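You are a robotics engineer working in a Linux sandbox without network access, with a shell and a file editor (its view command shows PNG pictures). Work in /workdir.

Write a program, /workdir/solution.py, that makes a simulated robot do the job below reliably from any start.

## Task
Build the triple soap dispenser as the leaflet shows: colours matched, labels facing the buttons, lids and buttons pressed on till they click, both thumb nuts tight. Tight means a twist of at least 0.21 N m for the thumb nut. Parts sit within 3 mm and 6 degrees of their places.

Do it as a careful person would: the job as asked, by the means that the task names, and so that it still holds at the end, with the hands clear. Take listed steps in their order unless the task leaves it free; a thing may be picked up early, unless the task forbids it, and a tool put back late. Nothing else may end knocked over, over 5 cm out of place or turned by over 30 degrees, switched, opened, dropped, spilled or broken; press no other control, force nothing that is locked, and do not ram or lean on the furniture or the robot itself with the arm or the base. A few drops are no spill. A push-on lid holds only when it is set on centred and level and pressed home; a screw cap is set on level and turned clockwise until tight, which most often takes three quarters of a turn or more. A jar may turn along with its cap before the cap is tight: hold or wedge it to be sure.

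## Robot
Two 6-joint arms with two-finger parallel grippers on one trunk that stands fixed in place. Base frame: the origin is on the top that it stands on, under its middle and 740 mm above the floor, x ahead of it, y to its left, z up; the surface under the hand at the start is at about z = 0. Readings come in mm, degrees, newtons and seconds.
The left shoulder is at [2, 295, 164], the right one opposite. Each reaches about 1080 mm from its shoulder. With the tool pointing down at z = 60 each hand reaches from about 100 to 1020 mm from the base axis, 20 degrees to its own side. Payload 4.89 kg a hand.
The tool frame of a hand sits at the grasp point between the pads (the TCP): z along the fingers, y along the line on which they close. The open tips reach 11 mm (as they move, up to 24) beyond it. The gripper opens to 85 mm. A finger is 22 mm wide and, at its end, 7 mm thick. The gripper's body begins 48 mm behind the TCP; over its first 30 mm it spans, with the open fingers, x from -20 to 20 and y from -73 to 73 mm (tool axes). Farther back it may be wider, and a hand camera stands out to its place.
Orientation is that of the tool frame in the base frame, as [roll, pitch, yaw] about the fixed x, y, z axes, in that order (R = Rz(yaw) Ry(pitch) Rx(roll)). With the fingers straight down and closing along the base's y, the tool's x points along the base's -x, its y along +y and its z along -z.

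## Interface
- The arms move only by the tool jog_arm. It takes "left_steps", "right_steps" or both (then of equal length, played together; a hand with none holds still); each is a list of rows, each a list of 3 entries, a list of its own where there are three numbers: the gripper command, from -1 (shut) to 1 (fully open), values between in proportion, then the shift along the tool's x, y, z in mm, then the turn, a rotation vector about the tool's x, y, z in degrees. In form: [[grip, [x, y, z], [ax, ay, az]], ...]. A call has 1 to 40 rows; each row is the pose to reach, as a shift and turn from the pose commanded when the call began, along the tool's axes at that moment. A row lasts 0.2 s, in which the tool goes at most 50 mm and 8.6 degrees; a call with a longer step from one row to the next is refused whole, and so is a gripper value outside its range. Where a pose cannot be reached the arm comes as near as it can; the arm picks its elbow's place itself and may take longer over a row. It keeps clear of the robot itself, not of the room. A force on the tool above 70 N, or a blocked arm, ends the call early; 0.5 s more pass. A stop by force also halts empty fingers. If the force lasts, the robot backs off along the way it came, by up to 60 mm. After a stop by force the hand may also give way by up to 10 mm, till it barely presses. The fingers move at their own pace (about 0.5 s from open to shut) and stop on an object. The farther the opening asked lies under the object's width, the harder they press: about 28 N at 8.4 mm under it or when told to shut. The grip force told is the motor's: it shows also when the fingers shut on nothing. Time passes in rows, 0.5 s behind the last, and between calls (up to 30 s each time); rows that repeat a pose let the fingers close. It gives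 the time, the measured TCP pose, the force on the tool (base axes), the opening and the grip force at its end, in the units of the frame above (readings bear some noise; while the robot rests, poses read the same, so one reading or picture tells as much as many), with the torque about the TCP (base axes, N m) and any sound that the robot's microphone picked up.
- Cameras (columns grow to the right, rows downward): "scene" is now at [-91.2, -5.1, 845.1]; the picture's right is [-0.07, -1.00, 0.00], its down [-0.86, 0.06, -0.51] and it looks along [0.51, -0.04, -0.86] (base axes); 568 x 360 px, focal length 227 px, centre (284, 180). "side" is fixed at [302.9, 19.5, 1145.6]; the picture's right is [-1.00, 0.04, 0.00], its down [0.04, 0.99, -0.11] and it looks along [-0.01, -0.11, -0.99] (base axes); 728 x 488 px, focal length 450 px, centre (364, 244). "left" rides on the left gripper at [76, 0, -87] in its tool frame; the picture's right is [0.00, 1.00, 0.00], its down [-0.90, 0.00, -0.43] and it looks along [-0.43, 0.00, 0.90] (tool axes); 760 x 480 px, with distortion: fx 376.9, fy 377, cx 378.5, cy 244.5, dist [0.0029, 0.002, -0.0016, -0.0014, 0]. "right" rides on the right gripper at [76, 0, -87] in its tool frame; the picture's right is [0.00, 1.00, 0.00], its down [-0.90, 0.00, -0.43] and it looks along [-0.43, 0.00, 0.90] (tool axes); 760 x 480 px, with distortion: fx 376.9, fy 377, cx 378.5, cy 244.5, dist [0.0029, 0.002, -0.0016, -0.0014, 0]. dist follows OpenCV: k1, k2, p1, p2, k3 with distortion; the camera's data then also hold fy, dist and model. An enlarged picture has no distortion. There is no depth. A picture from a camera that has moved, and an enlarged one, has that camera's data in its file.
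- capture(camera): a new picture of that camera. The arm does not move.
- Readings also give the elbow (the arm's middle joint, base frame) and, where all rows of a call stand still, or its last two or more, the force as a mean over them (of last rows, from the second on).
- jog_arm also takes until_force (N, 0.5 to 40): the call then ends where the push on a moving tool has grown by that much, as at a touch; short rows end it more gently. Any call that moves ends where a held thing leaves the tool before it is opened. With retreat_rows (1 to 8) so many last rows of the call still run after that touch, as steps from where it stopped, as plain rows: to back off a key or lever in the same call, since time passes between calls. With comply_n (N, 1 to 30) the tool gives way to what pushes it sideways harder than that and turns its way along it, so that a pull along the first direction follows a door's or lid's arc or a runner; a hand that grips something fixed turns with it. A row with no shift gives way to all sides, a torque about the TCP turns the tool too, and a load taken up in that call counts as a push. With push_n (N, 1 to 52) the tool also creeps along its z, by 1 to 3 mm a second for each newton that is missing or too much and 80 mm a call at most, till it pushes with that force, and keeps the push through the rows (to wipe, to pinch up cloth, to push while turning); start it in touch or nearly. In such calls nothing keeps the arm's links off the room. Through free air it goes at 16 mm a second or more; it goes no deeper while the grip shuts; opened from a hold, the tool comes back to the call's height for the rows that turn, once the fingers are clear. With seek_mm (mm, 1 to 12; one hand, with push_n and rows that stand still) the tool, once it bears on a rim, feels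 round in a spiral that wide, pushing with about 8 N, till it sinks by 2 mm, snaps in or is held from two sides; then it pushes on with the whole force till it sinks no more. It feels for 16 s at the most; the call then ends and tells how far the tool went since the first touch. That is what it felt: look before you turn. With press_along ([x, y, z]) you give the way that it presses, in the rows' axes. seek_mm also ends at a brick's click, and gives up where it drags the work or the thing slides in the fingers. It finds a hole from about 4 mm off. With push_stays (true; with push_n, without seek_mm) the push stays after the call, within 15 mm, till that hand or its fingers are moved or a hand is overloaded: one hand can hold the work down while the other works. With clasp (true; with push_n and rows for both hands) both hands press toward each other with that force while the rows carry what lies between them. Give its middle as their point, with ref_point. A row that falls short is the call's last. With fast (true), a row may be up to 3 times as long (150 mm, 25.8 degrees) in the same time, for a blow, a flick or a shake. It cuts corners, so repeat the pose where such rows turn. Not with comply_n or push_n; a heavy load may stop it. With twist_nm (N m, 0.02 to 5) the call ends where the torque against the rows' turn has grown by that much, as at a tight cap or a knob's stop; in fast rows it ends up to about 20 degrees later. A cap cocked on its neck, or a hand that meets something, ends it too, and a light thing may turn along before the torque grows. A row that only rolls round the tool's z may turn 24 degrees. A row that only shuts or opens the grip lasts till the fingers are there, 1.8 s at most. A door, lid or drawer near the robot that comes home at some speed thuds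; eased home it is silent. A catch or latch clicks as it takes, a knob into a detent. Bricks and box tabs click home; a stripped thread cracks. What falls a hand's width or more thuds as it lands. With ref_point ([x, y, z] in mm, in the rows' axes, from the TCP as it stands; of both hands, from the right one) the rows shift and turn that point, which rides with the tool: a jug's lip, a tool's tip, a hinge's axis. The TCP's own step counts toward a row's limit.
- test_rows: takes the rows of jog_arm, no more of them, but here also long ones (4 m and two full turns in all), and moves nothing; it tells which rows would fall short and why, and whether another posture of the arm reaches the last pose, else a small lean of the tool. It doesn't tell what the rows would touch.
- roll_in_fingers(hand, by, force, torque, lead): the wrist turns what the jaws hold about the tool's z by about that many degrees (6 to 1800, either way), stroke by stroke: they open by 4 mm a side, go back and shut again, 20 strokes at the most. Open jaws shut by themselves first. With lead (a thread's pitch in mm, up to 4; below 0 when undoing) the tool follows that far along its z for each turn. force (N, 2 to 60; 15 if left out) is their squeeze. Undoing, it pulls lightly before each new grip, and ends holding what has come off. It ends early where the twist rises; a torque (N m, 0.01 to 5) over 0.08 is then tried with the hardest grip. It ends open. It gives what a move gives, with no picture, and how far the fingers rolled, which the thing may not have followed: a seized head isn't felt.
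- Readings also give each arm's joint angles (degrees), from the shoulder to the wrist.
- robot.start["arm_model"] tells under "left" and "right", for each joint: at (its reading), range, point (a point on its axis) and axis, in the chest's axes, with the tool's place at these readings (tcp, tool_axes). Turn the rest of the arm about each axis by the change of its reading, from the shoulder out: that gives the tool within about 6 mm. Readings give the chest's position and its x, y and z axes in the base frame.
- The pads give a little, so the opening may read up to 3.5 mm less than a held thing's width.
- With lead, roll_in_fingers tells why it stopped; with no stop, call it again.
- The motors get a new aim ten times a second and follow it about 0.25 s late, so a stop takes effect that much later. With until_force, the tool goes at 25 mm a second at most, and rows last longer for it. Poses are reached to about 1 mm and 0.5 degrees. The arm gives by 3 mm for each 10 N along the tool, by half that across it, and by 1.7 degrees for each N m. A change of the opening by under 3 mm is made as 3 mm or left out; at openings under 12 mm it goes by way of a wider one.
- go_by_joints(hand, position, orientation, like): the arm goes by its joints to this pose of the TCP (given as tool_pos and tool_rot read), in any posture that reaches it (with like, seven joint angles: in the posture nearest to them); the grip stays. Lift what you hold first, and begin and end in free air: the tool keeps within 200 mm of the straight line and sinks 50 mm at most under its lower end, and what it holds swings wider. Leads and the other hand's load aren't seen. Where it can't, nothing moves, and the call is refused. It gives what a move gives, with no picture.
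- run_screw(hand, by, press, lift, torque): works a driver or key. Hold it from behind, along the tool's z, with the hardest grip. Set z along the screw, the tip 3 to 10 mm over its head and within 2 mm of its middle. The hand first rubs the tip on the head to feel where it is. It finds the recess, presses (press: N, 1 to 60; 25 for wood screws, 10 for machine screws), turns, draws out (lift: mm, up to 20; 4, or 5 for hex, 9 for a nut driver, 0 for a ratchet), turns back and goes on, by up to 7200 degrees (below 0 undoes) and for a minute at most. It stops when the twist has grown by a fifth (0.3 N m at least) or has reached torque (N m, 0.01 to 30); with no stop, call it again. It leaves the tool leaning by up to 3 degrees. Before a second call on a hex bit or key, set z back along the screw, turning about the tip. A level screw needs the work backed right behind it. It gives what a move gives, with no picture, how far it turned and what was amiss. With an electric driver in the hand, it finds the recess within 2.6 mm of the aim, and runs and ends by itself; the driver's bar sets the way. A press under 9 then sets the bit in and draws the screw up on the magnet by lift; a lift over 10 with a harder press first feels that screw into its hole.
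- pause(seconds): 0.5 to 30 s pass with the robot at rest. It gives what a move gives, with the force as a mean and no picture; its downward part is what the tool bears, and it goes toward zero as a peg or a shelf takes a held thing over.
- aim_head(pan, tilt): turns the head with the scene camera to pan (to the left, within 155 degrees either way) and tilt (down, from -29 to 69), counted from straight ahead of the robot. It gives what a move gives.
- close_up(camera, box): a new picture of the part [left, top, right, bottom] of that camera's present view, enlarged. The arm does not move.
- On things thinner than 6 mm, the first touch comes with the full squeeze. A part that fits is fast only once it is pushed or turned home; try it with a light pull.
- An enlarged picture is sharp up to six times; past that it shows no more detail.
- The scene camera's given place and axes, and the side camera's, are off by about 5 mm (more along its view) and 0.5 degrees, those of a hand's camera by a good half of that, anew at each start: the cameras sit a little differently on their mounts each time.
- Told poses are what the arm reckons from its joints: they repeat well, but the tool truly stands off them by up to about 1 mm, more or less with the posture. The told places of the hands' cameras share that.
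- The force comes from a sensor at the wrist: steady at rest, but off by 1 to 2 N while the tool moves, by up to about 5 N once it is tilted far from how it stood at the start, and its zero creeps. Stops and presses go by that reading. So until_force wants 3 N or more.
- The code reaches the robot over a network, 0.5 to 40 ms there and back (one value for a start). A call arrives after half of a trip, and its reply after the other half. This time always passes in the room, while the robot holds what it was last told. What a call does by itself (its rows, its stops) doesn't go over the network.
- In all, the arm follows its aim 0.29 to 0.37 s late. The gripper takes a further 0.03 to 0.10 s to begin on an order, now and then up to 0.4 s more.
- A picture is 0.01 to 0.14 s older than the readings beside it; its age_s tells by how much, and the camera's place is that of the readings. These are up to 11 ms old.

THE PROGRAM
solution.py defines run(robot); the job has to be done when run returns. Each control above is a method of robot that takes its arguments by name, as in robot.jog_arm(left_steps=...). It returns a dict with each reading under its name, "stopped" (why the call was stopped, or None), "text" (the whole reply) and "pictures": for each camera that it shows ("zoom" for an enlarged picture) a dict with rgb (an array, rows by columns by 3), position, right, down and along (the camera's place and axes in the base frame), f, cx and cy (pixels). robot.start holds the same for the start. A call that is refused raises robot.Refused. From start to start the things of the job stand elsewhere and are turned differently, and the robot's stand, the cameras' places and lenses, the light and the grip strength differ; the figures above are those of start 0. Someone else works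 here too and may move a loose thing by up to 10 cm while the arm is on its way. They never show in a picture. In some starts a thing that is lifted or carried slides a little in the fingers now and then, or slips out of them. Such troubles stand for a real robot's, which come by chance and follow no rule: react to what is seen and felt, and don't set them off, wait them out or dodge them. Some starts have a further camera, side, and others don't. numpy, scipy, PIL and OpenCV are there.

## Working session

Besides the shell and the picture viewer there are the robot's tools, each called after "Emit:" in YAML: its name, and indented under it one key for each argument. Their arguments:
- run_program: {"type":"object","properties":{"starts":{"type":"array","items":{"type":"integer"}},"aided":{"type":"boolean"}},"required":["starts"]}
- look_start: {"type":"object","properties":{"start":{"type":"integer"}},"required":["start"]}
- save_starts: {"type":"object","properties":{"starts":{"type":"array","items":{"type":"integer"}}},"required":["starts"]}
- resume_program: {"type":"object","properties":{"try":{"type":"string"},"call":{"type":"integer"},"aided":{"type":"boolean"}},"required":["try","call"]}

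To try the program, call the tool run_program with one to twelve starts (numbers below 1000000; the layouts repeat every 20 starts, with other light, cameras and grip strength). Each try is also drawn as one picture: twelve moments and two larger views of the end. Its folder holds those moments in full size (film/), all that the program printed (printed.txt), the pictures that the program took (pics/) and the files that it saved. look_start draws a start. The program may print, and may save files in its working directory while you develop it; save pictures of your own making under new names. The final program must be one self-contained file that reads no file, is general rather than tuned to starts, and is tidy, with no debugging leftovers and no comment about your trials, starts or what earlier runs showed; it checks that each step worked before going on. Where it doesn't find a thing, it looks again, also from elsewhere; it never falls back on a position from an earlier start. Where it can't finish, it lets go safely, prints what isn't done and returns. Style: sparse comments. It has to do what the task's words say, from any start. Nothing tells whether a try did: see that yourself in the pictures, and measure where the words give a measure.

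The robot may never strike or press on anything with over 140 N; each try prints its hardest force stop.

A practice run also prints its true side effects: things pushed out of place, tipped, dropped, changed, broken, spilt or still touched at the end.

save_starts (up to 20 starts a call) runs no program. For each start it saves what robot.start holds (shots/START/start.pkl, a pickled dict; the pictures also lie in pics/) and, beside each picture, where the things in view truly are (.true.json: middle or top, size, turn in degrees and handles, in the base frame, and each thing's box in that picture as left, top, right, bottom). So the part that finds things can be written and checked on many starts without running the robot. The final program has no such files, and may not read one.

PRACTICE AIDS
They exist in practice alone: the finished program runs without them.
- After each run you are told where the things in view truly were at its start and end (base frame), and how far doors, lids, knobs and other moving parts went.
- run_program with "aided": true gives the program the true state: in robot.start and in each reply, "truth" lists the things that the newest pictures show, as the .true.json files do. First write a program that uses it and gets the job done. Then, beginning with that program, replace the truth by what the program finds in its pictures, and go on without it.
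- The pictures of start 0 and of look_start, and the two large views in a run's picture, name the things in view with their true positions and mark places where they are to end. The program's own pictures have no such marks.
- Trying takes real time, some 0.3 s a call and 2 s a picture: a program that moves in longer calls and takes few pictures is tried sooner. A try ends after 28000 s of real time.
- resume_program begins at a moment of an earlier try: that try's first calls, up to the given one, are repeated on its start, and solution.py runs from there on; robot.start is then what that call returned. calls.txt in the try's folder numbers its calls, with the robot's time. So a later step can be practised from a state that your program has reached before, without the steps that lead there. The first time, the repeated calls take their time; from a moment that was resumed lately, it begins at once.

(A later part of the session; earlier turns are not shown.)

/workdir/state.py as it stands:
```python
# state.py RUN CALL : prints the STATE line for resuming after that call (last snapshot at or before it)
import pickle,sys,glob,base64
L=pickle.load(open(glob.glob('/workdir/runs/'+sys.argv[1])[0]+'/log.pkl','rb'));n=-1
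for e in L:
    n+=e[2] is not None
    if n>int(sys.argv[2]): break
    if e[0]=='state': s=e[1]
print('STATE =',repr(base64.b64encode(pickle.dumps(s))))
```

```bash
cd /workdir && ls && wc -l src/*.py && cat mk.sh && cat src/a_core.py src/b_shapes.py
```

```text
ba.py
brief.py
dev.py
g1.py
g2.py
g3.py
lib0.py
mk.sh
mont.py
notes.py
pics
runs
shots
solution.py
src
start0
state.py
summ.py
t1.py
t2.py
t3.py
vm.py
x1.py
  140 src/a_core.py
  103 src/b_shapes.py
  232 src/c_vision.py
  166 src/d_find.py
  186 src/e_arm.py
  425 src/f_job.py
   51 src/z_debug.py
 1303 total
#!/bin/bash
# mk.sh dev | final | resume RUN CALL [extra.py]
cd /workdir
if [ "$1" = final ]; then cat src/[a-y]_*.py | grep -v '#D$' > solution.py; else cat src/[a-z]_*.py > solution.py; fi
if [ "$1" = resume ]; then python3 state.py $2 $3 >> solution.py; [ -n "$4" ] && cat $4 >> solution.py; fi
[ "$1" = dev ] && [ -n "$2" ] && cat $2 >> solution.py
python3 -c "import ast;ast.parse(open('solution.py').read())"
"""Builds the triple soap dispenser: nozzles, valves, tanks, lids, buttons, lock bar, thumb nuts.

Lengths are in mm, angles in degrees, poses are 4 x 4 matrices in the base frame.
"""
import copy
import functools
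import itertools
from collections import namedtuple

import cv2
import numpy as np
from scipy import ndimage
from scipy.optimize import least_squares
from scipy.spatial import cKDTree
from scipy.spatial.transform import Rotation

# ---------------------------------------------------------------- poses

UP = np.array([0.0, 0.0, 1.0])


def turn(vector):
    return Rotation.from_rotvec(np.array(vector, float), degrees=True).as_matrix()


def turn_of(matrix):
    return Rotation.from_matrix(matrix[:3, :3]).as_rotvec(degrees=True)


def pose(place=(0, 0, 0), axes=None, yaw=0.0):
    T = np.eye(4)
    T[:3, :3] = turn([0, 0, yaw]) if axes is None else axes
    T[:3, 3] = place
    return T


def inv(T):
    return pose(-T[:3, :3].T @ T[:3, 3], T[:3, :3].T)


def apply(T, points):
    return np.asarray(points, float) @ T[:3, :3].T + T[:3, 3]


def yaw_of(T):
    return np.degrees(np.arctan2(T[1, 0], T[0, 0]))


def tilt_of(T):
    return np.degrees(np.arccos(np.clip(T[2, 2], -1, 1)))


def wrap(angle, period=360.0):
    return (angle + period / 2) % period - period / 2


def norm(v):
    return np.linalg.norm(v, axis=-1)


def unit(v):
    v = np.asarray(v, float)
    return v / np.maximum(norm(v), 1e-9)[..., None]


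def raised(T, by):
    return pose([0, 0, by]) @ T


def pointing_down(place, yaw=0.0, lean=0.0):
    """Tool pose; at yaw 0 the hand camera is on the robot's side, lean 25 makes it look straight down."""
    return pose(place, turn([0, 0, yaw]) @ np.diag([-1.0, 1.0, -1.0]) @ turn([0, lean, 0]))


# ---------------------------------------------------------------- shapes

class Solid:
    """A closed surface through a run of rings, listed from the bottom outside upward."""

    def __init__(self, rings, hollow=False, at=None):
        m, n = len(rings), len(rings[0])
        self.points = np.concatenate(rings)
        if at is not None:
            self.points = apply(at, self.points)
        faces = []
        for i, j in itertools.product(range(m if hollow else m - 1), range(n)):
            low, high, k = i * n, (i + 1) % m * n, (j + 1) % n
            faces += [(low + j, low + k, high + k), (low + j, high + k, high + j)]
        if not hollow:
            top = (m - 1) * n
            faces += [f for j in range(1, n - 1) for f in ((0, j + 1, j), (top, top + j, top + j + 1))]
        self.faces = np.array(faces)
        a, b, c = self.points[self.faces.T]
        self.normals = unit(np.cross(b - a, c - a))
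        self.levels = (self.normals * a).sum(1)
        owner = {(f[k], f[(k + 1) % 3]): i for i, f in enumerate(faces) for k in range(3)}
        self.edges = np.array([(p, q, i, owner[q, p]) for (p, q), i in owner.items()])

    def moved(self, T):
        other = copy.copy(self)
        other.points, other.normals = apply(T, self.points), self.normals @ T[:3, :3].T
        other.levels = self.levels + other.normals @ T[:3, 3]
        return other

    def facing(self, eye):
        return self.normals @ eye > self.levels

    def outline(self, eye):
        """Ends of the outline's edges, and their trust: a face seen at a grazing angle mirrors what lies beside it."""
        front = self.facing(eye)
        edges = self.edges[front[self.edges[:, 2]] & ~front[self.edges[:, 3]]]
        a, b = self.points[edges[:, 0]], self.points[edges[:, 1]]
        ray = unit(a - eye)
        third = self.points[self.faces[edges[:, 2]]].sum(1) - 2 * a - b
        width = abs((third * unit(np.cross(b - a, ray))).sum(1))
        grazed = (abs((self.normals[edges[:, 2]] * ray).sum(1)) < 0.3) & (width > 0.45) & (width < 4)
        return a, b, np.where(grazed, 0.2, 1.0)


def lathe(profile, **options):
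    a = np.linspace(0, 2 * np.pi, 28, endpoint=False)
    return Solid([np.c_[r * np.cos(a), r * np.sin(a), np.full(28, z)] for r, z in profile], **options)


def block(hx, hy, radius, profile, **options):
    """A rounded box; the profile lists (inset, height)."""
    rings = []
    for inset, z in profile:
        r = max(radius - inset, 0.05)
        rings.append(np.array([(sx * (hx - inset - r) + r * np.cos(a), sy * (hy - inset - r) + r * np.sin(a), z)
                               for k, (sx, sy) in enumerate(((1, 1), (-1, 1), (-1, -1), (1, -1)))
                               for a in (k + np.linspace(0, 1, 5 if radius > 0.5 else 2)) * np.pi / 2]))
    return Solid(rings, **options)


def box(x, y, z):
    return block((x[1] - x[0]) / 2, abs(y[1] - y[0]) / 2, 0, [(0, z[0]), (0, z[1])],
                 at=pose([sum(x) / 2, sum(y) / 2, 0]))


COLOURS = ("yellow", "red", "blue")
TRAY, DECK, SHOULDER, STUD_TOP = 4.0, 78.0, 169.0, 195.0
PITCH, POST, TAB, TAB_TOP = 70.0, 112.0, 47.2, 93.5


def frame_shape():
    """Origin on the table under the middle pocket, x toward the blue one, the buttons at -y."""
    shape = [(box((-125, 125), (-57, 40), (DECK - 6, DECK)), "metal"),
             (box((-124, 124), (-50, 39), (4, DECK - 6)), None),
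             (box((-125, 125), (-58, 68), (0, 4)), None)]
    for k, colour in enumerate(COLOURS):
        x = (k - 1) * PITCH
        rim = [(0, 0), (0, 8.2), (0.8, 9), (1.6, 9), (3.1, 7.5), (3.1, 0)]
        tab = [(0, DECK), (0, TAB_TOP - 1), (1, TAB_TOP)]
        shape += [(block(29.9, 29.9, 3.6, rim, hollow=True, at=pose([x, 0, DECK])), colour),
                  (block(15.7, 2.2, 0, tab, at=pose([x, -TAB, 0])), "metal")]
    post = [(7, DECK), (7, SHOULDER), (3.9, SHOULDER), (3.9, STUD_TOP - 1), (3, STUD_TOP)]
    return shape + [(lathe(post, at=pose([x, 0, 0])), "metal") for x in (-POST, POST)]


@functools.lru_cache(None)
def part_shape(kind, colour=None):
    """Origin in the middle of the underside; a tank's label is at -y."""
    if kind == "nozzle":
        return [(lathe([(3.9, 0), (10.35, 10), (10.35, 28), (16, 28), (16, 31), (12, 31), (12, 41.8), (10.8, 43),
                        (9.3, 43), (8, 41.7), (8, 29)]), "grey")]
    if kind == "valve":
        return [(lathe([(6.3, 0), (7.3, 1), (7.3, 10.9), (6.3, 11.9), (4.9, 11.9), (4.9, 19.3), (6.3, 20.7),
                        (6.3, 30), (5.3, 31)]), "green")]
    if kind == "tank":
        wall = [(0.8, 0), (0, 0.8), (0, 71.2), (0.8, 72), (1.8, 72), (3, 70.8), (3, 0)]
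        return [(block(26, 26, 3.2, wall, hollow=True), colour), (box((-23.2, 23.2), (-23.2, 23.2), (3.5, 6.5)), None)]
    if kind == "lid":
        return [(block(22.6, 22.6, 1.5, [(1, 0), (0, 1), (0, 6)]), colour),
                (block(26, 26, 3.2, [(0, 6), (0, 11), (1, 12)]), colour),
                (lathe([(9, 12), (9, 23), (8, 24)]), colour)]
    if kind == "button":
        return [(block(20, 7, 3.2, [(0, 0), (0, 23.2), (1.8, 25)]), colour)]
    if kind == "bar":
        holes = [(lathe([(5.2, 8), (5.2, 8.05)], at=pose([x, 0, 0])), "metal") for x in (-POST, POST)]
        return [(block(123, 13, 0, [(0, 0), (0, 8)]), "metal")] + holes
    return [(lathe([(15.1, 0), (15.1, 12)]), "black"), (lathe([(4.45, 12), (4.45, 12.05)]), "metal")]


def tip_reach(opening):
    """How far the finger tips stand beyond the TCP."""
    return np.sqrt(57.5 ** 2 - (opening / 2 - 5.5) ** 2) - 33.0


@functools.lru_cache(64)
def gripper_shape(opening):
    """Convex pieces in the tool frame; the first two are the pads, the last is the camera."""
    half, tip = opening / 2, tip_reach(opening)
    arc = np.linspace(0, np.pi / 2, 5)
    pad = np.r_[[[-10.85, tip - 37.5], [10.85, tip - 37.5]],
                np.c_[6.1 + 4.75 * np.cos(arc), tip - 4.75 + 4.75 * np.sin(arc)],
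                np.c_[-6.1 - 4.75 * np.sin(arc), tip - 4.75 + 4.75 * np.cos(arc)]]
    swing = np.arctan2(tip + 33, half - 5.5) - 0.99
    knee = np.array([30.6 + 31.7 * np.cos(swing), -83.5 + 31.7 * np.sin(swing)])
    outer = np.array([[half + 14, tip - 37.5], [half + 2, tip - 37.5], [25, -92], knee + [5, -5], knee + [6, 2],
                      [half + 31, tip - 48]])
    inner = np.array([[half + 14, tip - 42], [half + 1.5, tip - 40], [7, -78], [20, -82]])
    sides = [turn([0, 0, 0]), turn([0, 0, 180])]
    shape = [(Solid([np.c_[pad, np.full(len(pad), y)] for y in (half, half + 7.5)],
                    at=pose(axes=side @ turn([90, 0, 0]))), "black") for side in sides]
    for side in sides:
        at = pose(axes=side @ np.array([[0, 0, 1], [1, 0, 0], [0, 1, 0]]))
        back = np.array([[half + 14.5, tip - 6], [half + 7, tip - 6], [half + 7, tip - 40], [half + 14.5, tip - 40]])
        shape += [(Solid([np.c_[edge, np.full(len(edge), x)] for x in (-width, width)], at=at), None)
                  for edge, width in ((back, 8), (outer, 14), (inner, 19.5))]
    return shape + [(solid, None) for solid in (
        box((-19.5, 19.5), (-40, 40), (-95, -60)), lathe([(40, -290), (38, -99), (26, -88)]),
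        box((-58, -30), (-17, 17), (-130, -82)), box((30, 100), (-18, 18), (-130, -80)))]


@functools.lru_cache(None)
def surface_points(solid, spacing=3.0):
    points = []
    for a, b, c in solid.points[solid.faces]:
        n = int(max(norm(b - a), norm(c - a)) / spacing) + 1
        u, v = np.triu_indices(n + 1)
        points.append(a + np.outer(u / n, b - a) + np.outer((v - u) / n, c - a))
    points = np.concatenate(points)
    return points[np.unique(np.round(points / spacing), axis=0, return_index=True)[1]]


def clearance(tool, opening, cloud):
    """Distance from the gripper to the nearest of the points, at most 30."""
    points = apply(inv(tool), cloud)
    points = points[(abs(points[:, :2]) < (130, 105)).all(1) & (points[:, 2] < 55)]
    least = 30.0
    for solid, _ in gripper_shape(round(opening)):
        gap = norm(np.maximum(0, np.maximum(solid.points.min(0) - points, points - solid.points.max(0))))
        near = gap < max(least, 0.01)
        if near.any():
            planes = (points[near] @ solid.normals.T - solid.levels).max(1)
            least = min(least, np.where(gap[near] > 0, np.maximum(planes, gap[near]), planes).min())
    return least


FRAME = frame_shape()
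HOLDER = lathe([(14, 0), (14, 28)])
```

```bash
cd /workdir && cat src/c_vision.py src/d_find.py
```

```text
# ---------------------------------------------------------------- pictures

HUES = {"red": (2, 17), "yellow": (45, 15), "green": (140, 35), "blue": (226, 28)}


def blueness(rgb):
    return (rgb[..., 2] - rgb[..., 0]) / (rgb[..., 2] + rgb[..., 0] + 5)


class View:
    """A picture with its camera; mount is the correction to the camera's told place."""

    def __init__(self, picture, mount=np.eye(4), gains=np.ones(3)):
        axes = np.array([picture["right"], picture["down"], picture["along"]], float).T
        self.told = pose(picture["position"], Rotation.from_matrix(axes).as_matrix())
        self.T = self.told @ mount
        self.focal = np.array([picture["f"], picture.get("fy", picture["f"])], float)
        self.centre = np.array([picture["cx"], picture["cy"]], float) - 0.5
        self.dist = np.array(picture.get("dist", np.zeros(5)), float)
        self.rgb = cv2.GaussianBlur(np.asarray(picture["rgb"], np.float32), (0, 0), 0.6) * np.float32(gains)
        self.size = np.array(self.rgb.shape[1::-1])
        self.tool = None
        self.hands = []
        self.maps = {}

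    @property
    def eye(self):
        return self.T[:3, 3]

    def project(self, points, camera=None):
        q = apply(inv(self.T if camera is None else camera), points)
        x, y = np.moveaxis(q[..., :2] / np.maximum(q[..., 2:], 1.0), -1, 0)
        k1, k2, p1, p2, k3 = self.dist
        r = np.minimum(x * x + y * y, 4.0)
        g = 1 + r * (k1 + r * (k2 + r * k3))
        near = r < 4.0
        bent = [x * g + near * (2 * p1 * x * y + p2 * (r + 2 * x * x)),
                y * g + near * (p1 * (r + 2 * y * y) + 2 * p2 * x * y)]
        return np.stack(bent, -1) * self.focal + self.centre

    def rays(self, pixels):
        flat = ((np.asarray(pixels, float) - self.centre) / self.focal).reshape(-1, 1, 2)
        flat = cv2.undistortPoints(flat, np.eye(3), self.dist).reshape(-1, 2)
        return np.c_[flat, np.ones(len(flat))] @ self.T[:3, :3].T

    def on_level(self, pixels, z):
        rays = self.rays(pixels)
        return self.eye + rays * ((z - self.eye[2]) / np.minimum(rays[:, 2:], -1e-3))

    def scale(self, point):
        """Pixels per mm at that point."""
        return self.focal[0] / max((np.asarray(point) - self.eye) @ self.T[:3, 2], 20.0)

    def inside(self, pixels, margin=0.0):
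        return ((pixels >= margin) & (pixels <= self.size - 1 - margin)).all(-1)

    def sample(self, pixels, image=None):
        pixels = np.float32(pixels)
        return cv2.remap(self.rgb if image is None else image, pixels[..., 0], pixels[..., 1], cv2.INTER_LINEAR,
                         borderMode=cv2.BORDER_REPLICATE)

    def likeness(self, material):
        """How much each pixel looks like the material, from 0 to 1."""
        if material not in self.maps:
            self.maps[material] = np.float32(np.clip(self._likeness(material), 0, 1))
        return self.maps[material]

    def _likeness(self, material):
        if material in HUES:
            hue, saturation, value = cv2.split(cv2.cvtColor(self.rgb, cv2.COLOR_RGB2HSV))
            middle, width = HUES[material]
            floor = {"yellow": 0.38, "red": 0.2}.get(material, 0.17)
            return (np.clip((width - abs(wrap(hue - middle))) / 6 + 0.5, 0, 1)
                    * np.clip((saturation * value / (value + 4) - floor) / 0.22, 0, 1))
        if material == "black":
            grey = self.rgb.max(2)
            return (0.7 - grey / np.percentile(grey, 70)) / 0.25 + 0.5
        return np.zeros(self.rgb.shape[:2])

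    def first_hit(self, pixels, bodies):
        """Depth and index of the nearest of the (solid, material, pose) bodies behind each pixel."""
        rays = self.rays(pixels)
        depth, index = np.full(len(rays), np.inf), np.full(len(rays), -1)
        for i, (solid, _, T) in enumerate(bodies):
            eye = apply(inv(T), self.eye)
            d = rays @ T[:3, :3] + 1e-12
            low, high = (solid.points.min(0) - eye) / d, (solid.points.max(0) - eye) / d
            near = np.flatnonzero(np.maximum(np.minimum(low, high).max(1), 0) <= np.maximum(low, high).min(1))
            front = solid.facing(eye)
            if not len(near) or not front.any():
                continue
            a, b, c = solid.points[solid.faces[front].T] - eye
            d = d[near]
            through = (d @ np.cross(a, b).T <= 0) & (d @ np.cross(b, c).T <= 0) & (d @ np.cross(c, a).T <= 0)
            reach = (solid.normals[front] * a).sum(1) / np.minimum(d @ solid.normals[front].T, -1e-9)
            reach = np.where(through, reach, np.inf).min(1)
            closer = reach < depth[near]
            depth[near[closer]], index[near[closer]] = reach[closer], i
        return depth, index


def placed(shape, T):
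    return [(solid, material, T) for solid, material in shape]


class Outline:
    """Points on the visible outline of a shape in a view, and the picture's edges beside them."""

    def __init__(self, view, shape, T, others=(), count=240):
        self.view = view
        eye = apply(inv(T), view.eye)
        lines = [(*solid.outline(eye), k) for k, (solid, material) in enumerate(shape) if material]
        a, b, trust = (np.concatenate([line[i] for line in lines]) for i in range(3))
        piece = np.concatenate([np.full(len(line[0]), line[3]) for line in lines])
        ends = np.r_[0, np.cumsum(norm(np.cross(b - a, unit(a - eye))))]
        along = np.interp((np.arange(count) + 0.5) * ends[-1] / count, ends, np.arange(len(ends)))
        k = along.astype(int)
        points, tangents, piece = a[k] + (b - a)[k] * (along - k)[:, None], unit(b - a)[k], piece[k]
        pixels = view.project(apply(T, points))
        step = unit(view.project(apply(T, points + 0.1 * tangents)) - pixels)
        normals = np.c_[-step[:, 1], step[:, 0]]
        bodies = placed(shape, T) + list(others) + view.hands
        depth = apply(inv(view.T) @ T, points)[:, 2]
        materials = np.array([body[1] or "" for body in bodies] + [""])
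        keep = view.inside(pixels, 4) & (depth > 20)
        keep &= view.first_hit(pixels - 0.05 * normals, bodies)[0] > depth - 1.5
        behind, beside = view.first_hit(pixels + 2.5 * normals, bodies)
        keep &= (behind > depth - 4 * depth / view.focal[0] - 2) & (view.first_hit(pixels - 2 * normals, bodies)[1] < len(shape))
        keep &= (materials[beside] != materials[piece]) | np.isin(materials[piece], ("grey", "metal"))
        keep &= ~((beside >= len(bodies) - len(view.hands)) & (materials[piece] == "black"))
        self.points, self.pixels, self.normals = points[keep], pixels[keep], normals[keep]
        self.materials, self.piece, self.trust = materials[piece][keep], piece[keep], trust[k][keep]
        self.seen = keep.mean()

    def search(self, reach):
        """Rates each spot across the outline, up to reach pixels away, as the shape's edge."""
        self.offsets = np.arange(-np.ceil(reach) - 3, np.ceil(reach) + 3.1, 0.5)
        lines = self.pixels[:, None] + self.normals[:, None] * self.offsets[:, None]
        colours = self.view.sample(lines)
        slope = ndimage.gaussian_filter1d(colours, 1.4, axis=1, order=1, mode="nearest") * 2
        level = ndimage.uniform_filter1d(colours.mean(2), 17, axis=1, mode="nearest") + 15
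        light = slope.mean(2)
        tint = norm(slope - light[..., None])
        self.contrast = np.hypot(light, 2 * tint)
        self.rating = 1 - np.exp(-self.contrast / level / 0.04)
        for material in set(self.materials) & {*HUES, "black"}:
            rows = self.materials == material
            like = self.view.sample(lines[rows], self.view.likeness(material))
            if material == "black":
                self.contrast[rows] = np.maximum(light[rows], 0)
                self.rating[rows] = 1 - np.exp(-self.contrast[rows] / level[rows] / 0.1)
                fall = np.roll(like, 4, 1)
            else:
                self.contrast[rows] = np.hypot(0.3 * light[rows], tint[rows])
                fall = np.roll(like, 4, 1) - np.roll(like, -5, 1)
            if material == "blue":  # its sides mirror the tray and turn nearly grey
                blue = blueness(colours[rows])
                inner, outer = np.roll(blue, 4, 1), np.roll(blue, -5, 1)
                faint = np.minimum((inner - outer - 0.04) / 0.15, (inner + 0.06) / 0.1)
                fall = np.maximum(fall * (outer < 0.08), faint * (outer < 0.03))
            self.rating[rows] *= np.clip(1.5 * fall, 0, 1)
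        c = self.contrast
        left, right = np.roll(c, 1, 1), np.roll(c, -1, 1)
        self.rating *= (c >= left) & (c > right) & (abs(self.offsets) <= reach)
        self.spots = self.offsets + 0.25 * np.clip((right - left) / np.maximum(2 * c - left - right, 1e-6), -1, 1)
        return self

    def shift(self, T, camera=None):
        return ((self.view.project(apply(T, self.points), camera) - self.pixels) * self.normals).sum(1)

    def match(self, shift, spread):
        """The best edge near each shifted point, and its weight."""
        weights = self.rating * np.exp(-0.5 * ((self.spots - shift[:, None]) / spread) ** 2)
        best = weights.argmax(1)
        rows = np.arange(len(best))
        return self.spots[rows, best], weights[rows, best]


def align(outlines, shifts, sigmas, spread, start=None):
    """Finds the parameters x, kept near 0 by their sigmas, with which shifts(x) lays the outlines on edges."""
    sigmas = np.array(sigmas, float)
    x = np.zeros(len(sigmas)) if start is None else np.array(start, float)
    free = np.flatnonzero(sigmas > 0)
    first = x.copy()
    base = np.concatenate(shifts(x))
    slopes = np.array([(np.concatenate(shifts(x + 0.01 * np.eye(len(x))[i])) - base) / 0.01 for i in free]).T
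    cuts = np.cumsum([len(o.points) for o in outlines])[:-1]
    trust = np.concatenate([o.trust for o in outlines])
    prior = np.diag(1.5 / sigmas[free] ** 2)
    for width in np.geomspace(max(spread, 0.8), 0.8, 12):
        now = base + slopes @ (x - first)[free]
        spots, weights = map(np.concatenate, zip(*[o.match(s, width) for o, s in zip(outlines, np.split(now, cuts))]))
        weighted = slopes.T * weights * trust
        x[free] += np.linalg.solve(weighted @ slopes + prior, weighted @ (spots - now) - prior @ x[free])
    return x


def nudged(T, x, axes=np.eye(3), about=(0, 0, 0)):
    """T shifted by x[:3] and turned by x[3:6] about its own point, both along the given axes."""
    pivot = apply(T, about)
    spin = turn(axes @ x[3:6])
    return pose(pivot + axes @ x[:3] - spin @ pivot, spin) @ T


def agreement(views, shape, T, others=(), count=240, slack=0.35):
    """The share of the outline that is visible and lies on edges, and the share that is visible."""
    weights, trust, seen = [], [], 0.0
    for view in views:
        outline = Outline(view, shape, T, others, count)
        if len(outline.points) >= 8:
            spread = max(1.0, slack * view.scale(apply(T, outline.points.mean(0))))
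            weights += list(outline.search(3 * spread).match(np.zeros(len(outline.points)), spread)[1])
            trust += list(outline.trust)
            seen = max(seen, outline.seen)
    return (float(np.average(weights, weights=trust)) if weights else 0.0), seen


def fit(views, shape, T, sigmas, reaches=(4.0, 1.5), others=(), axes=np.eye(3), about=(0, 0, 0), count=240):
    """The pose near T at which the shape's outline suits the views best, and how well it does."""
    x = np.zeros(6)
    for reach in reaches:
        now = nudged(T, x, axes, about)
        outlines = [o for o in (Outline(view, shape, now, others, count) for view in views) if len(o.points) >= 8]
        if not outlines:
            return T, 0.0
        pixels = max(2.5, max(reach * o.view.scale(apply(now, o.points.mean(0))) for o in outlines))
        x = align([o.search(pixels) for o in outlines],
                  lambda x: [o.shift(nudged(T, x, axes, about)) for o in outlines], sigmas, 0.7 * pixels, x)
    T = nudged(T, x, axes, about)
    return T, agreement(views, shape, T, others, count)[0]


# ---------------------------------------------------------------- finding things

COMPASS = np.array([[np.cos(a), np.sin(a)] for a in np.radians(np.arange(0, 360, 15))])
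FLAT = [15, 15, 1, 0, 0, 10]


def roughness(view):
    grey = view.rgb.mean(2)
    smooth = cv2.GaussianBlur(grey, (0, 0), 3)
    return cv2.medianBlur(np.uint8(np.clip(1000 * abs(grey - smooth) / (smooth + 20), 0, 255)), 9) / 1000


def colour_gains(view):
    """Gains that make the speckled table top a faintly warm grey."""
    rgb = view.rgb
    speckled = cv2.erode(np.uint8(roughness(view) > 0.03), np.ones((9, 9), np.uint8)) > 0
    plain = (rgb.min(2) > 0.6 * rgb.max(2)) & (rgb.min(2) > 50)
    grey = np.median(rgb[speckled & plain if (speckled & plain).sum() > 5000 else plain], 0)
    return grey.mean() / grey * [1.02, 1.0, 0.98]


def masks(view, material):
    if material in HUES:
        return [view.likeness(material) > 0.35]
    grey = cv2.GaussianBlur(view.rgb.max(2), (0, 0), 1.2)
    grey /= np.percentile(grey, 70)
    plain = sum(view.likeness(colour) for colour in HUES) < 0.7
    if material == "black":
        return [plain & (grey < level) for level in (0.4, 0.52, 0.64, 0.74)]
    blue = blueness(cv2.GaussianBlur(view.rgb, (0, 0), 1.2))
    found = [plain & (blue > level) for level in (-0.05, -0.02, 0.01, 0.03)]
    if material == "metal":
        found += [plain & (blue > -0.05) & (roughness(view) < 0.03), plain & (grey > 1.25)]
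    return found


def blobs(view, material, known=(), least=40):
    """Outer corners of the patches of that material which no known body accounts for."""
    found = []
    for mask in masks(view, material):
        mask = np.uint8(mask)
        if material in HUES:
            mask = cv2.morphologyEx(mask, cv2.MORPH_CLOSE, np.ones((3, 3), np.uint8))
        else:
            mask = cv2.morphologyEx(mask, cv2.MORPH_OPEN, cv2.getStructuringElement(cv2.MORPH_ELLIPSE, (5, 5)))
        hulls = [cv2.convexHull(c) for c in cv2.findContours(mask, cv2.RETR_LIST, cv2.CHAIN_APPROX_SIMPLE)[0]
                 if cv2.contourArea(c, True) < -least]
        found += [hull[:, 0].astype(float) for hull in hulls]
    if not found:
        return []
    hit = view.first_hit([(c.min(0) + c.max(0)) / 2 for c in found], list(known) + view.hands)[1]
    return [corners for corners, index in zip(found, hit) if index < 0]


def lay_on_blob(view, corners, points, poses):
    """Slides each pose on its level till its points span the blob; gives (misfit in mm, pose), the best first."""
    span = (corners @ COMPASS.T).max(0) + 0.5
    clouds = np.array([apply(T, points) for T in poses])
    middles = (clouds.min(1) + clouds.max(1)) / 2
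    centre = (corners.min(0) + corners.max(0)) / 2
    spot = view.on_level([centre], middles[0, 2])[0]
    shifts = np.array([view.on_level([centre], m[2])[0] - m for m in middles])
    slopes = COMPASS @ (view.project(spot + np.eye(3)[:2]) - view.project(spot)).T
    for _ in range(3):
        gaps = span - (view.project(clouds + shifts[:, None]) @ COMPASS.T).max(1)
        shifts[:, :2] += gaps @ np.linalg.pinv(slopes).T
    misfit = np.sqrt((gaps ** 2).mean(1)) / view.scale(spot)
    return [(misfit[i], pose(shifts[i]) @ poses[i]) for i in np.argsort(misfit)]


def corners_of(shape):
    return np.concatenate([solid.points for solid, _ in shape])


def on_table(T):
    return 60 < T[0, 3] < 720 and abs(T[1, 3]) < 620


def find_frame(view, shape, known=()):
    """The frame's pose from any two of its coloured stations; shape includes what has been fitted."""
    stations = []
    for k, colour in enumerate(COLOURS):
        x = (k - 1) * PITCH
        points = corners_of([piece for piece in shape if piece[1] == colour]) - [x, 0, 0]
        yaws = range(0, 360 if points[:, 1].min() < -40 else 90, 10)
        for corners in blobs(view, colour, known, 60):
            misfit, T = lay_on_blob(view, corners, points, [pose(yaw=a) for a in yaws])[0]
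            if misfit < 9 and on_table(T):
                stations.append((x, T[:3, 3], misfit))
    guesses = [(p[2] + q[2] + abs(norm(q[1] - p[1]) - (q[0] - p[0])), p, q)
               for p, q in itertools.combinations(stations, 2) if q[0] > p[0]]
    best = None, 0.0
    for misfit, p, q in sorted(guesses, key=lambda g: g[0])[:5]:
        if misfit < 30 and best[1] < 0.6:
            d = q[1] - p[1]
            guess = pose((p[1] + q[1]) / 2, yaw=np.degrees(np.arctan2(d[1], d[0]))) @ pose([-(p[0] + q[0]) / 2, 0, 0])
            best = max(best, fit([view], shape, guess, [15, 15, 3, 0, 0, 8], (10, 5, 2), known, count=900),
                       key=lambda b: b[1])
    return best[0] if best[1] > 0.45 else None


def find_trays(view, level):
    """Pose and half sizes of the beige trays that lie wholly in view."""
    x, y = np.mgrid[0:760:2, -700:700:2]
    pixels = view.project(np.stack([x, y, np.full(x.shape, 10)], -1))
    beige = (blueness(cv2.GaussianBlur(view.rgb, (0, 0), 2)) < level) & (sum(view.likeness(colour) for colour in HUES) < 0.5)
    mask = np.uint8((view.sample(pixels, np.float32(beige)) > 0.5) & view.inside(pixels))
    mask = cv2.morphologyEx(mask, cv2.MORPH_OPEN, np.ones((3, 3), np.uint8))
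    trays = []
    for contour in cv2.findContours(mask, cv2.RETR_EXTERNAL, cv2.CHAIN_APPROX_SIMPLE)[0]:
        (column, row), (wide, high), angle = cv2.minAreaRect(contour)
        if 128 < min(wide, high) < 146 and 140 < max(wide, high) < 162 and cv2.contourArea(contour) > 0.6 * wide * high:
            trays.append((pose([2 * row, 2 * column - 700, 0], yaw=-angle), np.array([high, wide])))
    return trays


def brightness(view, shape, T):
    """How bright the shape's place is beside the picture's usual level."""
    hull = cv2.convexHull(np.int32(view.project(apply(T, corners_of(shape)))))
    mask = cv2.fillConvexPoly(np.zeros(view.rgb.shape[:2], np.uint8), hull, 1) > 0
    grey = view.rgb.max(2)
    return np.median(grey[mask]) / np.percentile(grey, 70) if mask.any() else 1.0


def find_parts(view, shape, rests, known=()):
    """(rating, pose) for each place where the shape is seen lying; rests(place) gives the poses it may have there."""
    found = []
    points, material = corners_of(shape), shape[0][1]
    allowed = np.clip(0.1 * np.ptp(points, axis=0).max(), 3, 8)
    for corners in blobs(view, material, known):
        place = view.on_level([corners.mean(0)], 20)[0]
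        size = np.ptp(corners @ COMPASS.T, axis=0).max() / view.scale(place)
        if not 0.3 < size / norm(np.ptp(points, axis=0)) < 1.6:
            continue
        misfit, guess = lay_on_blob(view, corners, points, rests(place))[0]
        if misfit < allowed and on_table(guess):
            T, rating = fit([view], shape, guess, FLAT, (3 + misfit, 2), known)
            light = brightness(view, shape, T)
            if rating > 0.35 and not (material == "grey" and light < 0.55) and not (material == "black" and light > 0.7):
                found.append((rating - 0.15 * misfit / allowed, T))
    best = []
    for rating, T in sorted(found, key=lambda f: -f[0]):
        if all(norm((T - other)[:2, 3]) > 15 for _, other in best):
            best.append((rating, T))
    return best


def label_turn(views, colour, T, known=()):
    """The turn that brings the tank's -y side onto its label, or None if the views don't tell."""
    x, z = np.mgrid[-16:17:4, 28:54:3].reshape(2, -1)
    shares = {}
    for view, angle in itertools.product(views, (0, 90, 180, 270)):
        side = T @ pose(yaw=angle)
        points = apply(side, np.c_[x, np.full(len(x), -26.2), z])
        if unit(view.eye - points.mean(0)) @ side[:3, 1] < -0.3:
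            pixels = view.project(points)
            seen = view.inside(pixels, 2)
            seen &= view.first_hit(pixels, list(known) + view.hands)[0] > apply(inv(view.T), points)[:, 2]
            if seen.mean() > 0.4:
                shares[angle] = (view.sample(pixels[seen, None], view.likeness(colour)) < 0.3).mean()
    pale = [angle for angle, share in shares.items() if share > 0.6]
    if not pale and len(shares) == 3:
        return 540 - sum(shares)
    return pale[0] if len(pale) == 1 else None
```

```bash
cd /workdir && cat src/e_arm.py
```

```text
# ---------------------------------------------------------------- arms

class Trouble(Exception):
    """A step that did not work."""


class Arm:
    def __init__(self, robot, side, readings):
        self.robot, self.side, self.readings = robot, side, readings
        self.sign = 1 if side == "left" else -1
        model = robot.start["arm_model"][side]
        points = np.array(model["point"]) + robot.start["chest position"]
        self.base = points[0]
        self.offset = abs((points[6] - points[0]) @ model["axis"][1])
        self.wrist_length = abs((np.array(model["tcp"]) - model["point"][5]) @ model["axis"][6])
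        self.aim = self.tool
        self.grip = 1.0
        self.mount, self.gains = np.eye(4), np.ones(3)
        self.holding, self.held = None, None
        self.wide = View(robot.start["pictures"][side])
        self.camera = inv(self.tool) @ self.wide.told
        self.stirred = False
        self.heard = ""

    @property
    def tool(self):
        angles = self.readings[self.side + "_tool_rot"]
        return pose(self.readings[self.side + "_tool_pos"], Rotation.from_euler("xyz", angles, degrees=True).as_matrix())

    @property
    def opening(self):
        return float(self.readings[self.side + "_opening"])

    @property
    def force(self):
        return np.array(self.readings[self.side + "_contact_force"], float)

    @property
    def torque(self):
        return np.array(self.readings[self.side + "_ft_torque"], float)

    def call(self, name, **arguments):
        reply = getattr(self.robot, name)(**arguments)
        self.readings.update(reply)
        self.stirred |= name in ("jog_arm", "roll_in_fingers")
        self.heard += reply.get("heard", "")
        return reply

    def look(self, points=None, margin=6.0):
        """A picture from the hand camera, enlarged on the points if any are given."""
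        if self.stirred:
            self.call("pause", seconds=0.5)
            self.stirred = False
        box = None
        if points is not None:
            self.wide.T = self.tool @ self.camera @ self.mount
            pixels = self.wide.project(points)
            pad = margin * self.wide.scale(np.mean(points, 0))
            low, high = np.maximum(pixels.min(0) - pad, 0), np.minimum(pixels.max(0) + pad, self.wide.size)
            share = max(((high - low) / self.wide.size).max(), 0.25)
            if share < 0.85:
                half = self.wide.size * share / 2
                middle = np.clip((low + high) / 2, half, self.wide.size - half)
                box = [int(v) for v in (*(middle - half), *(middle + half))]
        if box:
            view = View(self.call("close_up", camera=self.side, box=box)["pictures"]["zoom"], self.mount, self.gains)
        else:
            view = View(self.call("capture", camera=self.side)["pictures"][self.side], self.mount, self.gains)
        view.tool = view.told @ inv(self.camera)
        view.hands = placed(gripper_shape(round(self.opening, 1))[:-3], view.tool)
        return view

    def arm_plane(self, place, axis):
        """The wrist's middle and the level direction in which the arm reaches out."""
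        wrist = place - self.wrist_length * axis
        d = wrist - self.base
        angle = np.arctan2(d[1], d[0]) + self.sign * np.arcsin(min(self.offset / norm(d[:2]), 1.0))
        return wrist, np.array([np.cos(angle), np.sin(angle), 0.0])

    def unrolled(self, place, axis):
        """The tool's axes with its last joint at zero."""
        x = unit(np.cross(np.cross(UP, self.arm_plane(place, axis)[1]), axis))
        return np.c_[x, np.cross(axis, x), axis]

    def roll(self, T):
        return yaw_of(self.unrolled(T[:3, 3], T[:3, 2]).T @ T[:3, :3])

    def room(self, T):
        """Roughly how far the pose is from folding the arm into itself or leaving its range."""
        wrist, out = self.arm_plane(T[:3, 3], T[:3, 2])
        plane = np.array([out, UP]).T
        elbow_end = wrist + 100 * self.unrolled(T[:3, 3], T[:3, 2])[:, 0]
        stretch = norm((elbow_end - self.base) @ plane)
        bulk = apply(T, [[100, 0, -100], [-58, 0, -105], [0, 73, -60], [0, -73, -60], [0, 0, 20]])
        return min(stretch - 140, 800 - stretch, norm((bulk - self.base) @ plane).min() - 85,
                   norm((wrist - self.base)[:2]) - self.offset - 15, 4 * (173 - abs(self.roll(T))))

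    def between(self, a, b, step=36.0, swing=8.0):
        """Poses from a to b, easing in and out, that keep the last joint in its range."""
        first, last = self.roll(a), self.roll(b)

        def at(t):
            place, axis = a[:3, 3] + t * (b - a)[:3, 3], unit(a[:3, 2] + t * (b - a)[:3, 2])
            return pose(place, self.unrolled(place, axis) @ turn([0, 0, first + t * (last - first)]))

        times = np.linspace(0, 1, 25)
        fine = [at(t) for t in times]
        spent = np.cumsum([0] + [max(norm((q - p)[:3, 3]) / step, norm(turn_of(inv(p) @ q)) / swing, 1e-6)
                                 for p, q in zip(fine, fine[1:])])
        shares = np.r_[0.4, np.ones(max(int(np.ceil(spent[-1] - 0.8)), 0)), 0.4]
        return [at(t) for t in np.interp(np.cumsum(shares) / shares.sum() * spent[-1], spent, times)]

    def rows(self, poses):
        steps = [inv(self.aim) @ T for T in poses]
        return {self.side + "_steps": [[self.grip, T[:3, 3].tolist(), turn_of(T).tolist()] for T in steps]}

    def play(self, poses, **options):
        """Goes through the poses; returns why the arm stopped early, if it did."""
        poses = list(poses)
        while poses:
            turned = np.cumsum([norm(turn_of(inv(p) @ q)) for p, q in zip([self.aim] + poses, poses[:40])])
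            count = max(int((turned < 170).sum()), 1)
            stopped = self.call("jog_arm", **self.rows(poses[:count]), **options)["stopped"]
            if stopped:
                self.aim = self.tool
                return stopped
            self.aim, poses = poses[count - 1], poses[count:]
        return None

    def route(self, stations, **pace):
        return [T for a, b in zip([self.aim] + list(stations), stations) for T in self.between(a, b, **pace)]

    def reaches(self, stations):
        try:
            reply = self.robot.test_rows(**self.rows(self.route(stations, step=400.0, swing=60.0)))
        except self.robot.Refused:
            return False
        return "short" not in reply["text"]

    def go(self, *stations, **pace):
        """Moves through free air."""
        for _ in range(2):
            stopped = self.play(self.route(stations, **pace))
            error = inv(self.tool) @ stations[-1]
            if not stopped and norm(error[:3, 3]) < 1.5 and norm(turn_of(error)) < 0.7:
                return
            self.aim, stations = self.tool, stations[-1:]
            if stopped or norm(error[:3, 3]) > 30:
                break
        if stopped or norm(error[:3, 3]) > 8:
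            raise Trouble(f"the {self.side} arm stopped on its way: {stopped or 'out of reach'}")

    def toward(self, T):
        """The aim that brings the measured pose nearest to T; the arm moves in whole mm and half degrees."""
        spin = turn(np.round(2 * turn_of(T @ inv(self.tool))) / 2)
        return pose(self.aim[:3, 3] + np.round((T - self.tool)[:3, 3]), spin @ self.aim[:3, :3])

    def line(self, target, step, **options):
        start, change = self.aim, inv(self.aim) @ target
        n = int(np.ceil(max(norm(change[:3, 3]) / step, norm(turn_of(change)) / 6, 1)))
        return self.play([start @ pose(change[:3, 3] * i / n, turn(turn_of(change) * i / n))
                          for i in range(1, n + 1)], **options)

    def sink(self, depth, step=2.0, force=5.0):
        """Goes straight down; tells whether it touched something."""
        start, height = self.aim, self.tool[2, 3]
        stopped = self.line(raised(start, -depth), step, until_force=force)
        if stopped:
            self.aim = raised(start, self.tool[2, 3] - height)
        return bool(stopped)

    def bear_down(self, force, zero, stride=3.0):
        """One step toward pressing down with that force, giving way to what pushes sideways."""
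        felt = self.force - zero
        aside = np.clip(0.2 * felt[:2], -1.2, 1.2) * (norm(felt[:2]) > 1.2)
        self.play([pose([*aside, -np.clip(0.4 * (force - felt[2]), -30, stride)]) @ self.aim])
        return (self.force - zero)[2]

    def open(self, width):
        self.grip = float(np.clip(width / 42.5 - 1, -1, 1))
        for _ in range(3):
            self.play([self.aim])
            if abs(self.opening - width) < 3.5 if width else self.readings[self.side + "_grasp_force"] > 10:
                return
```

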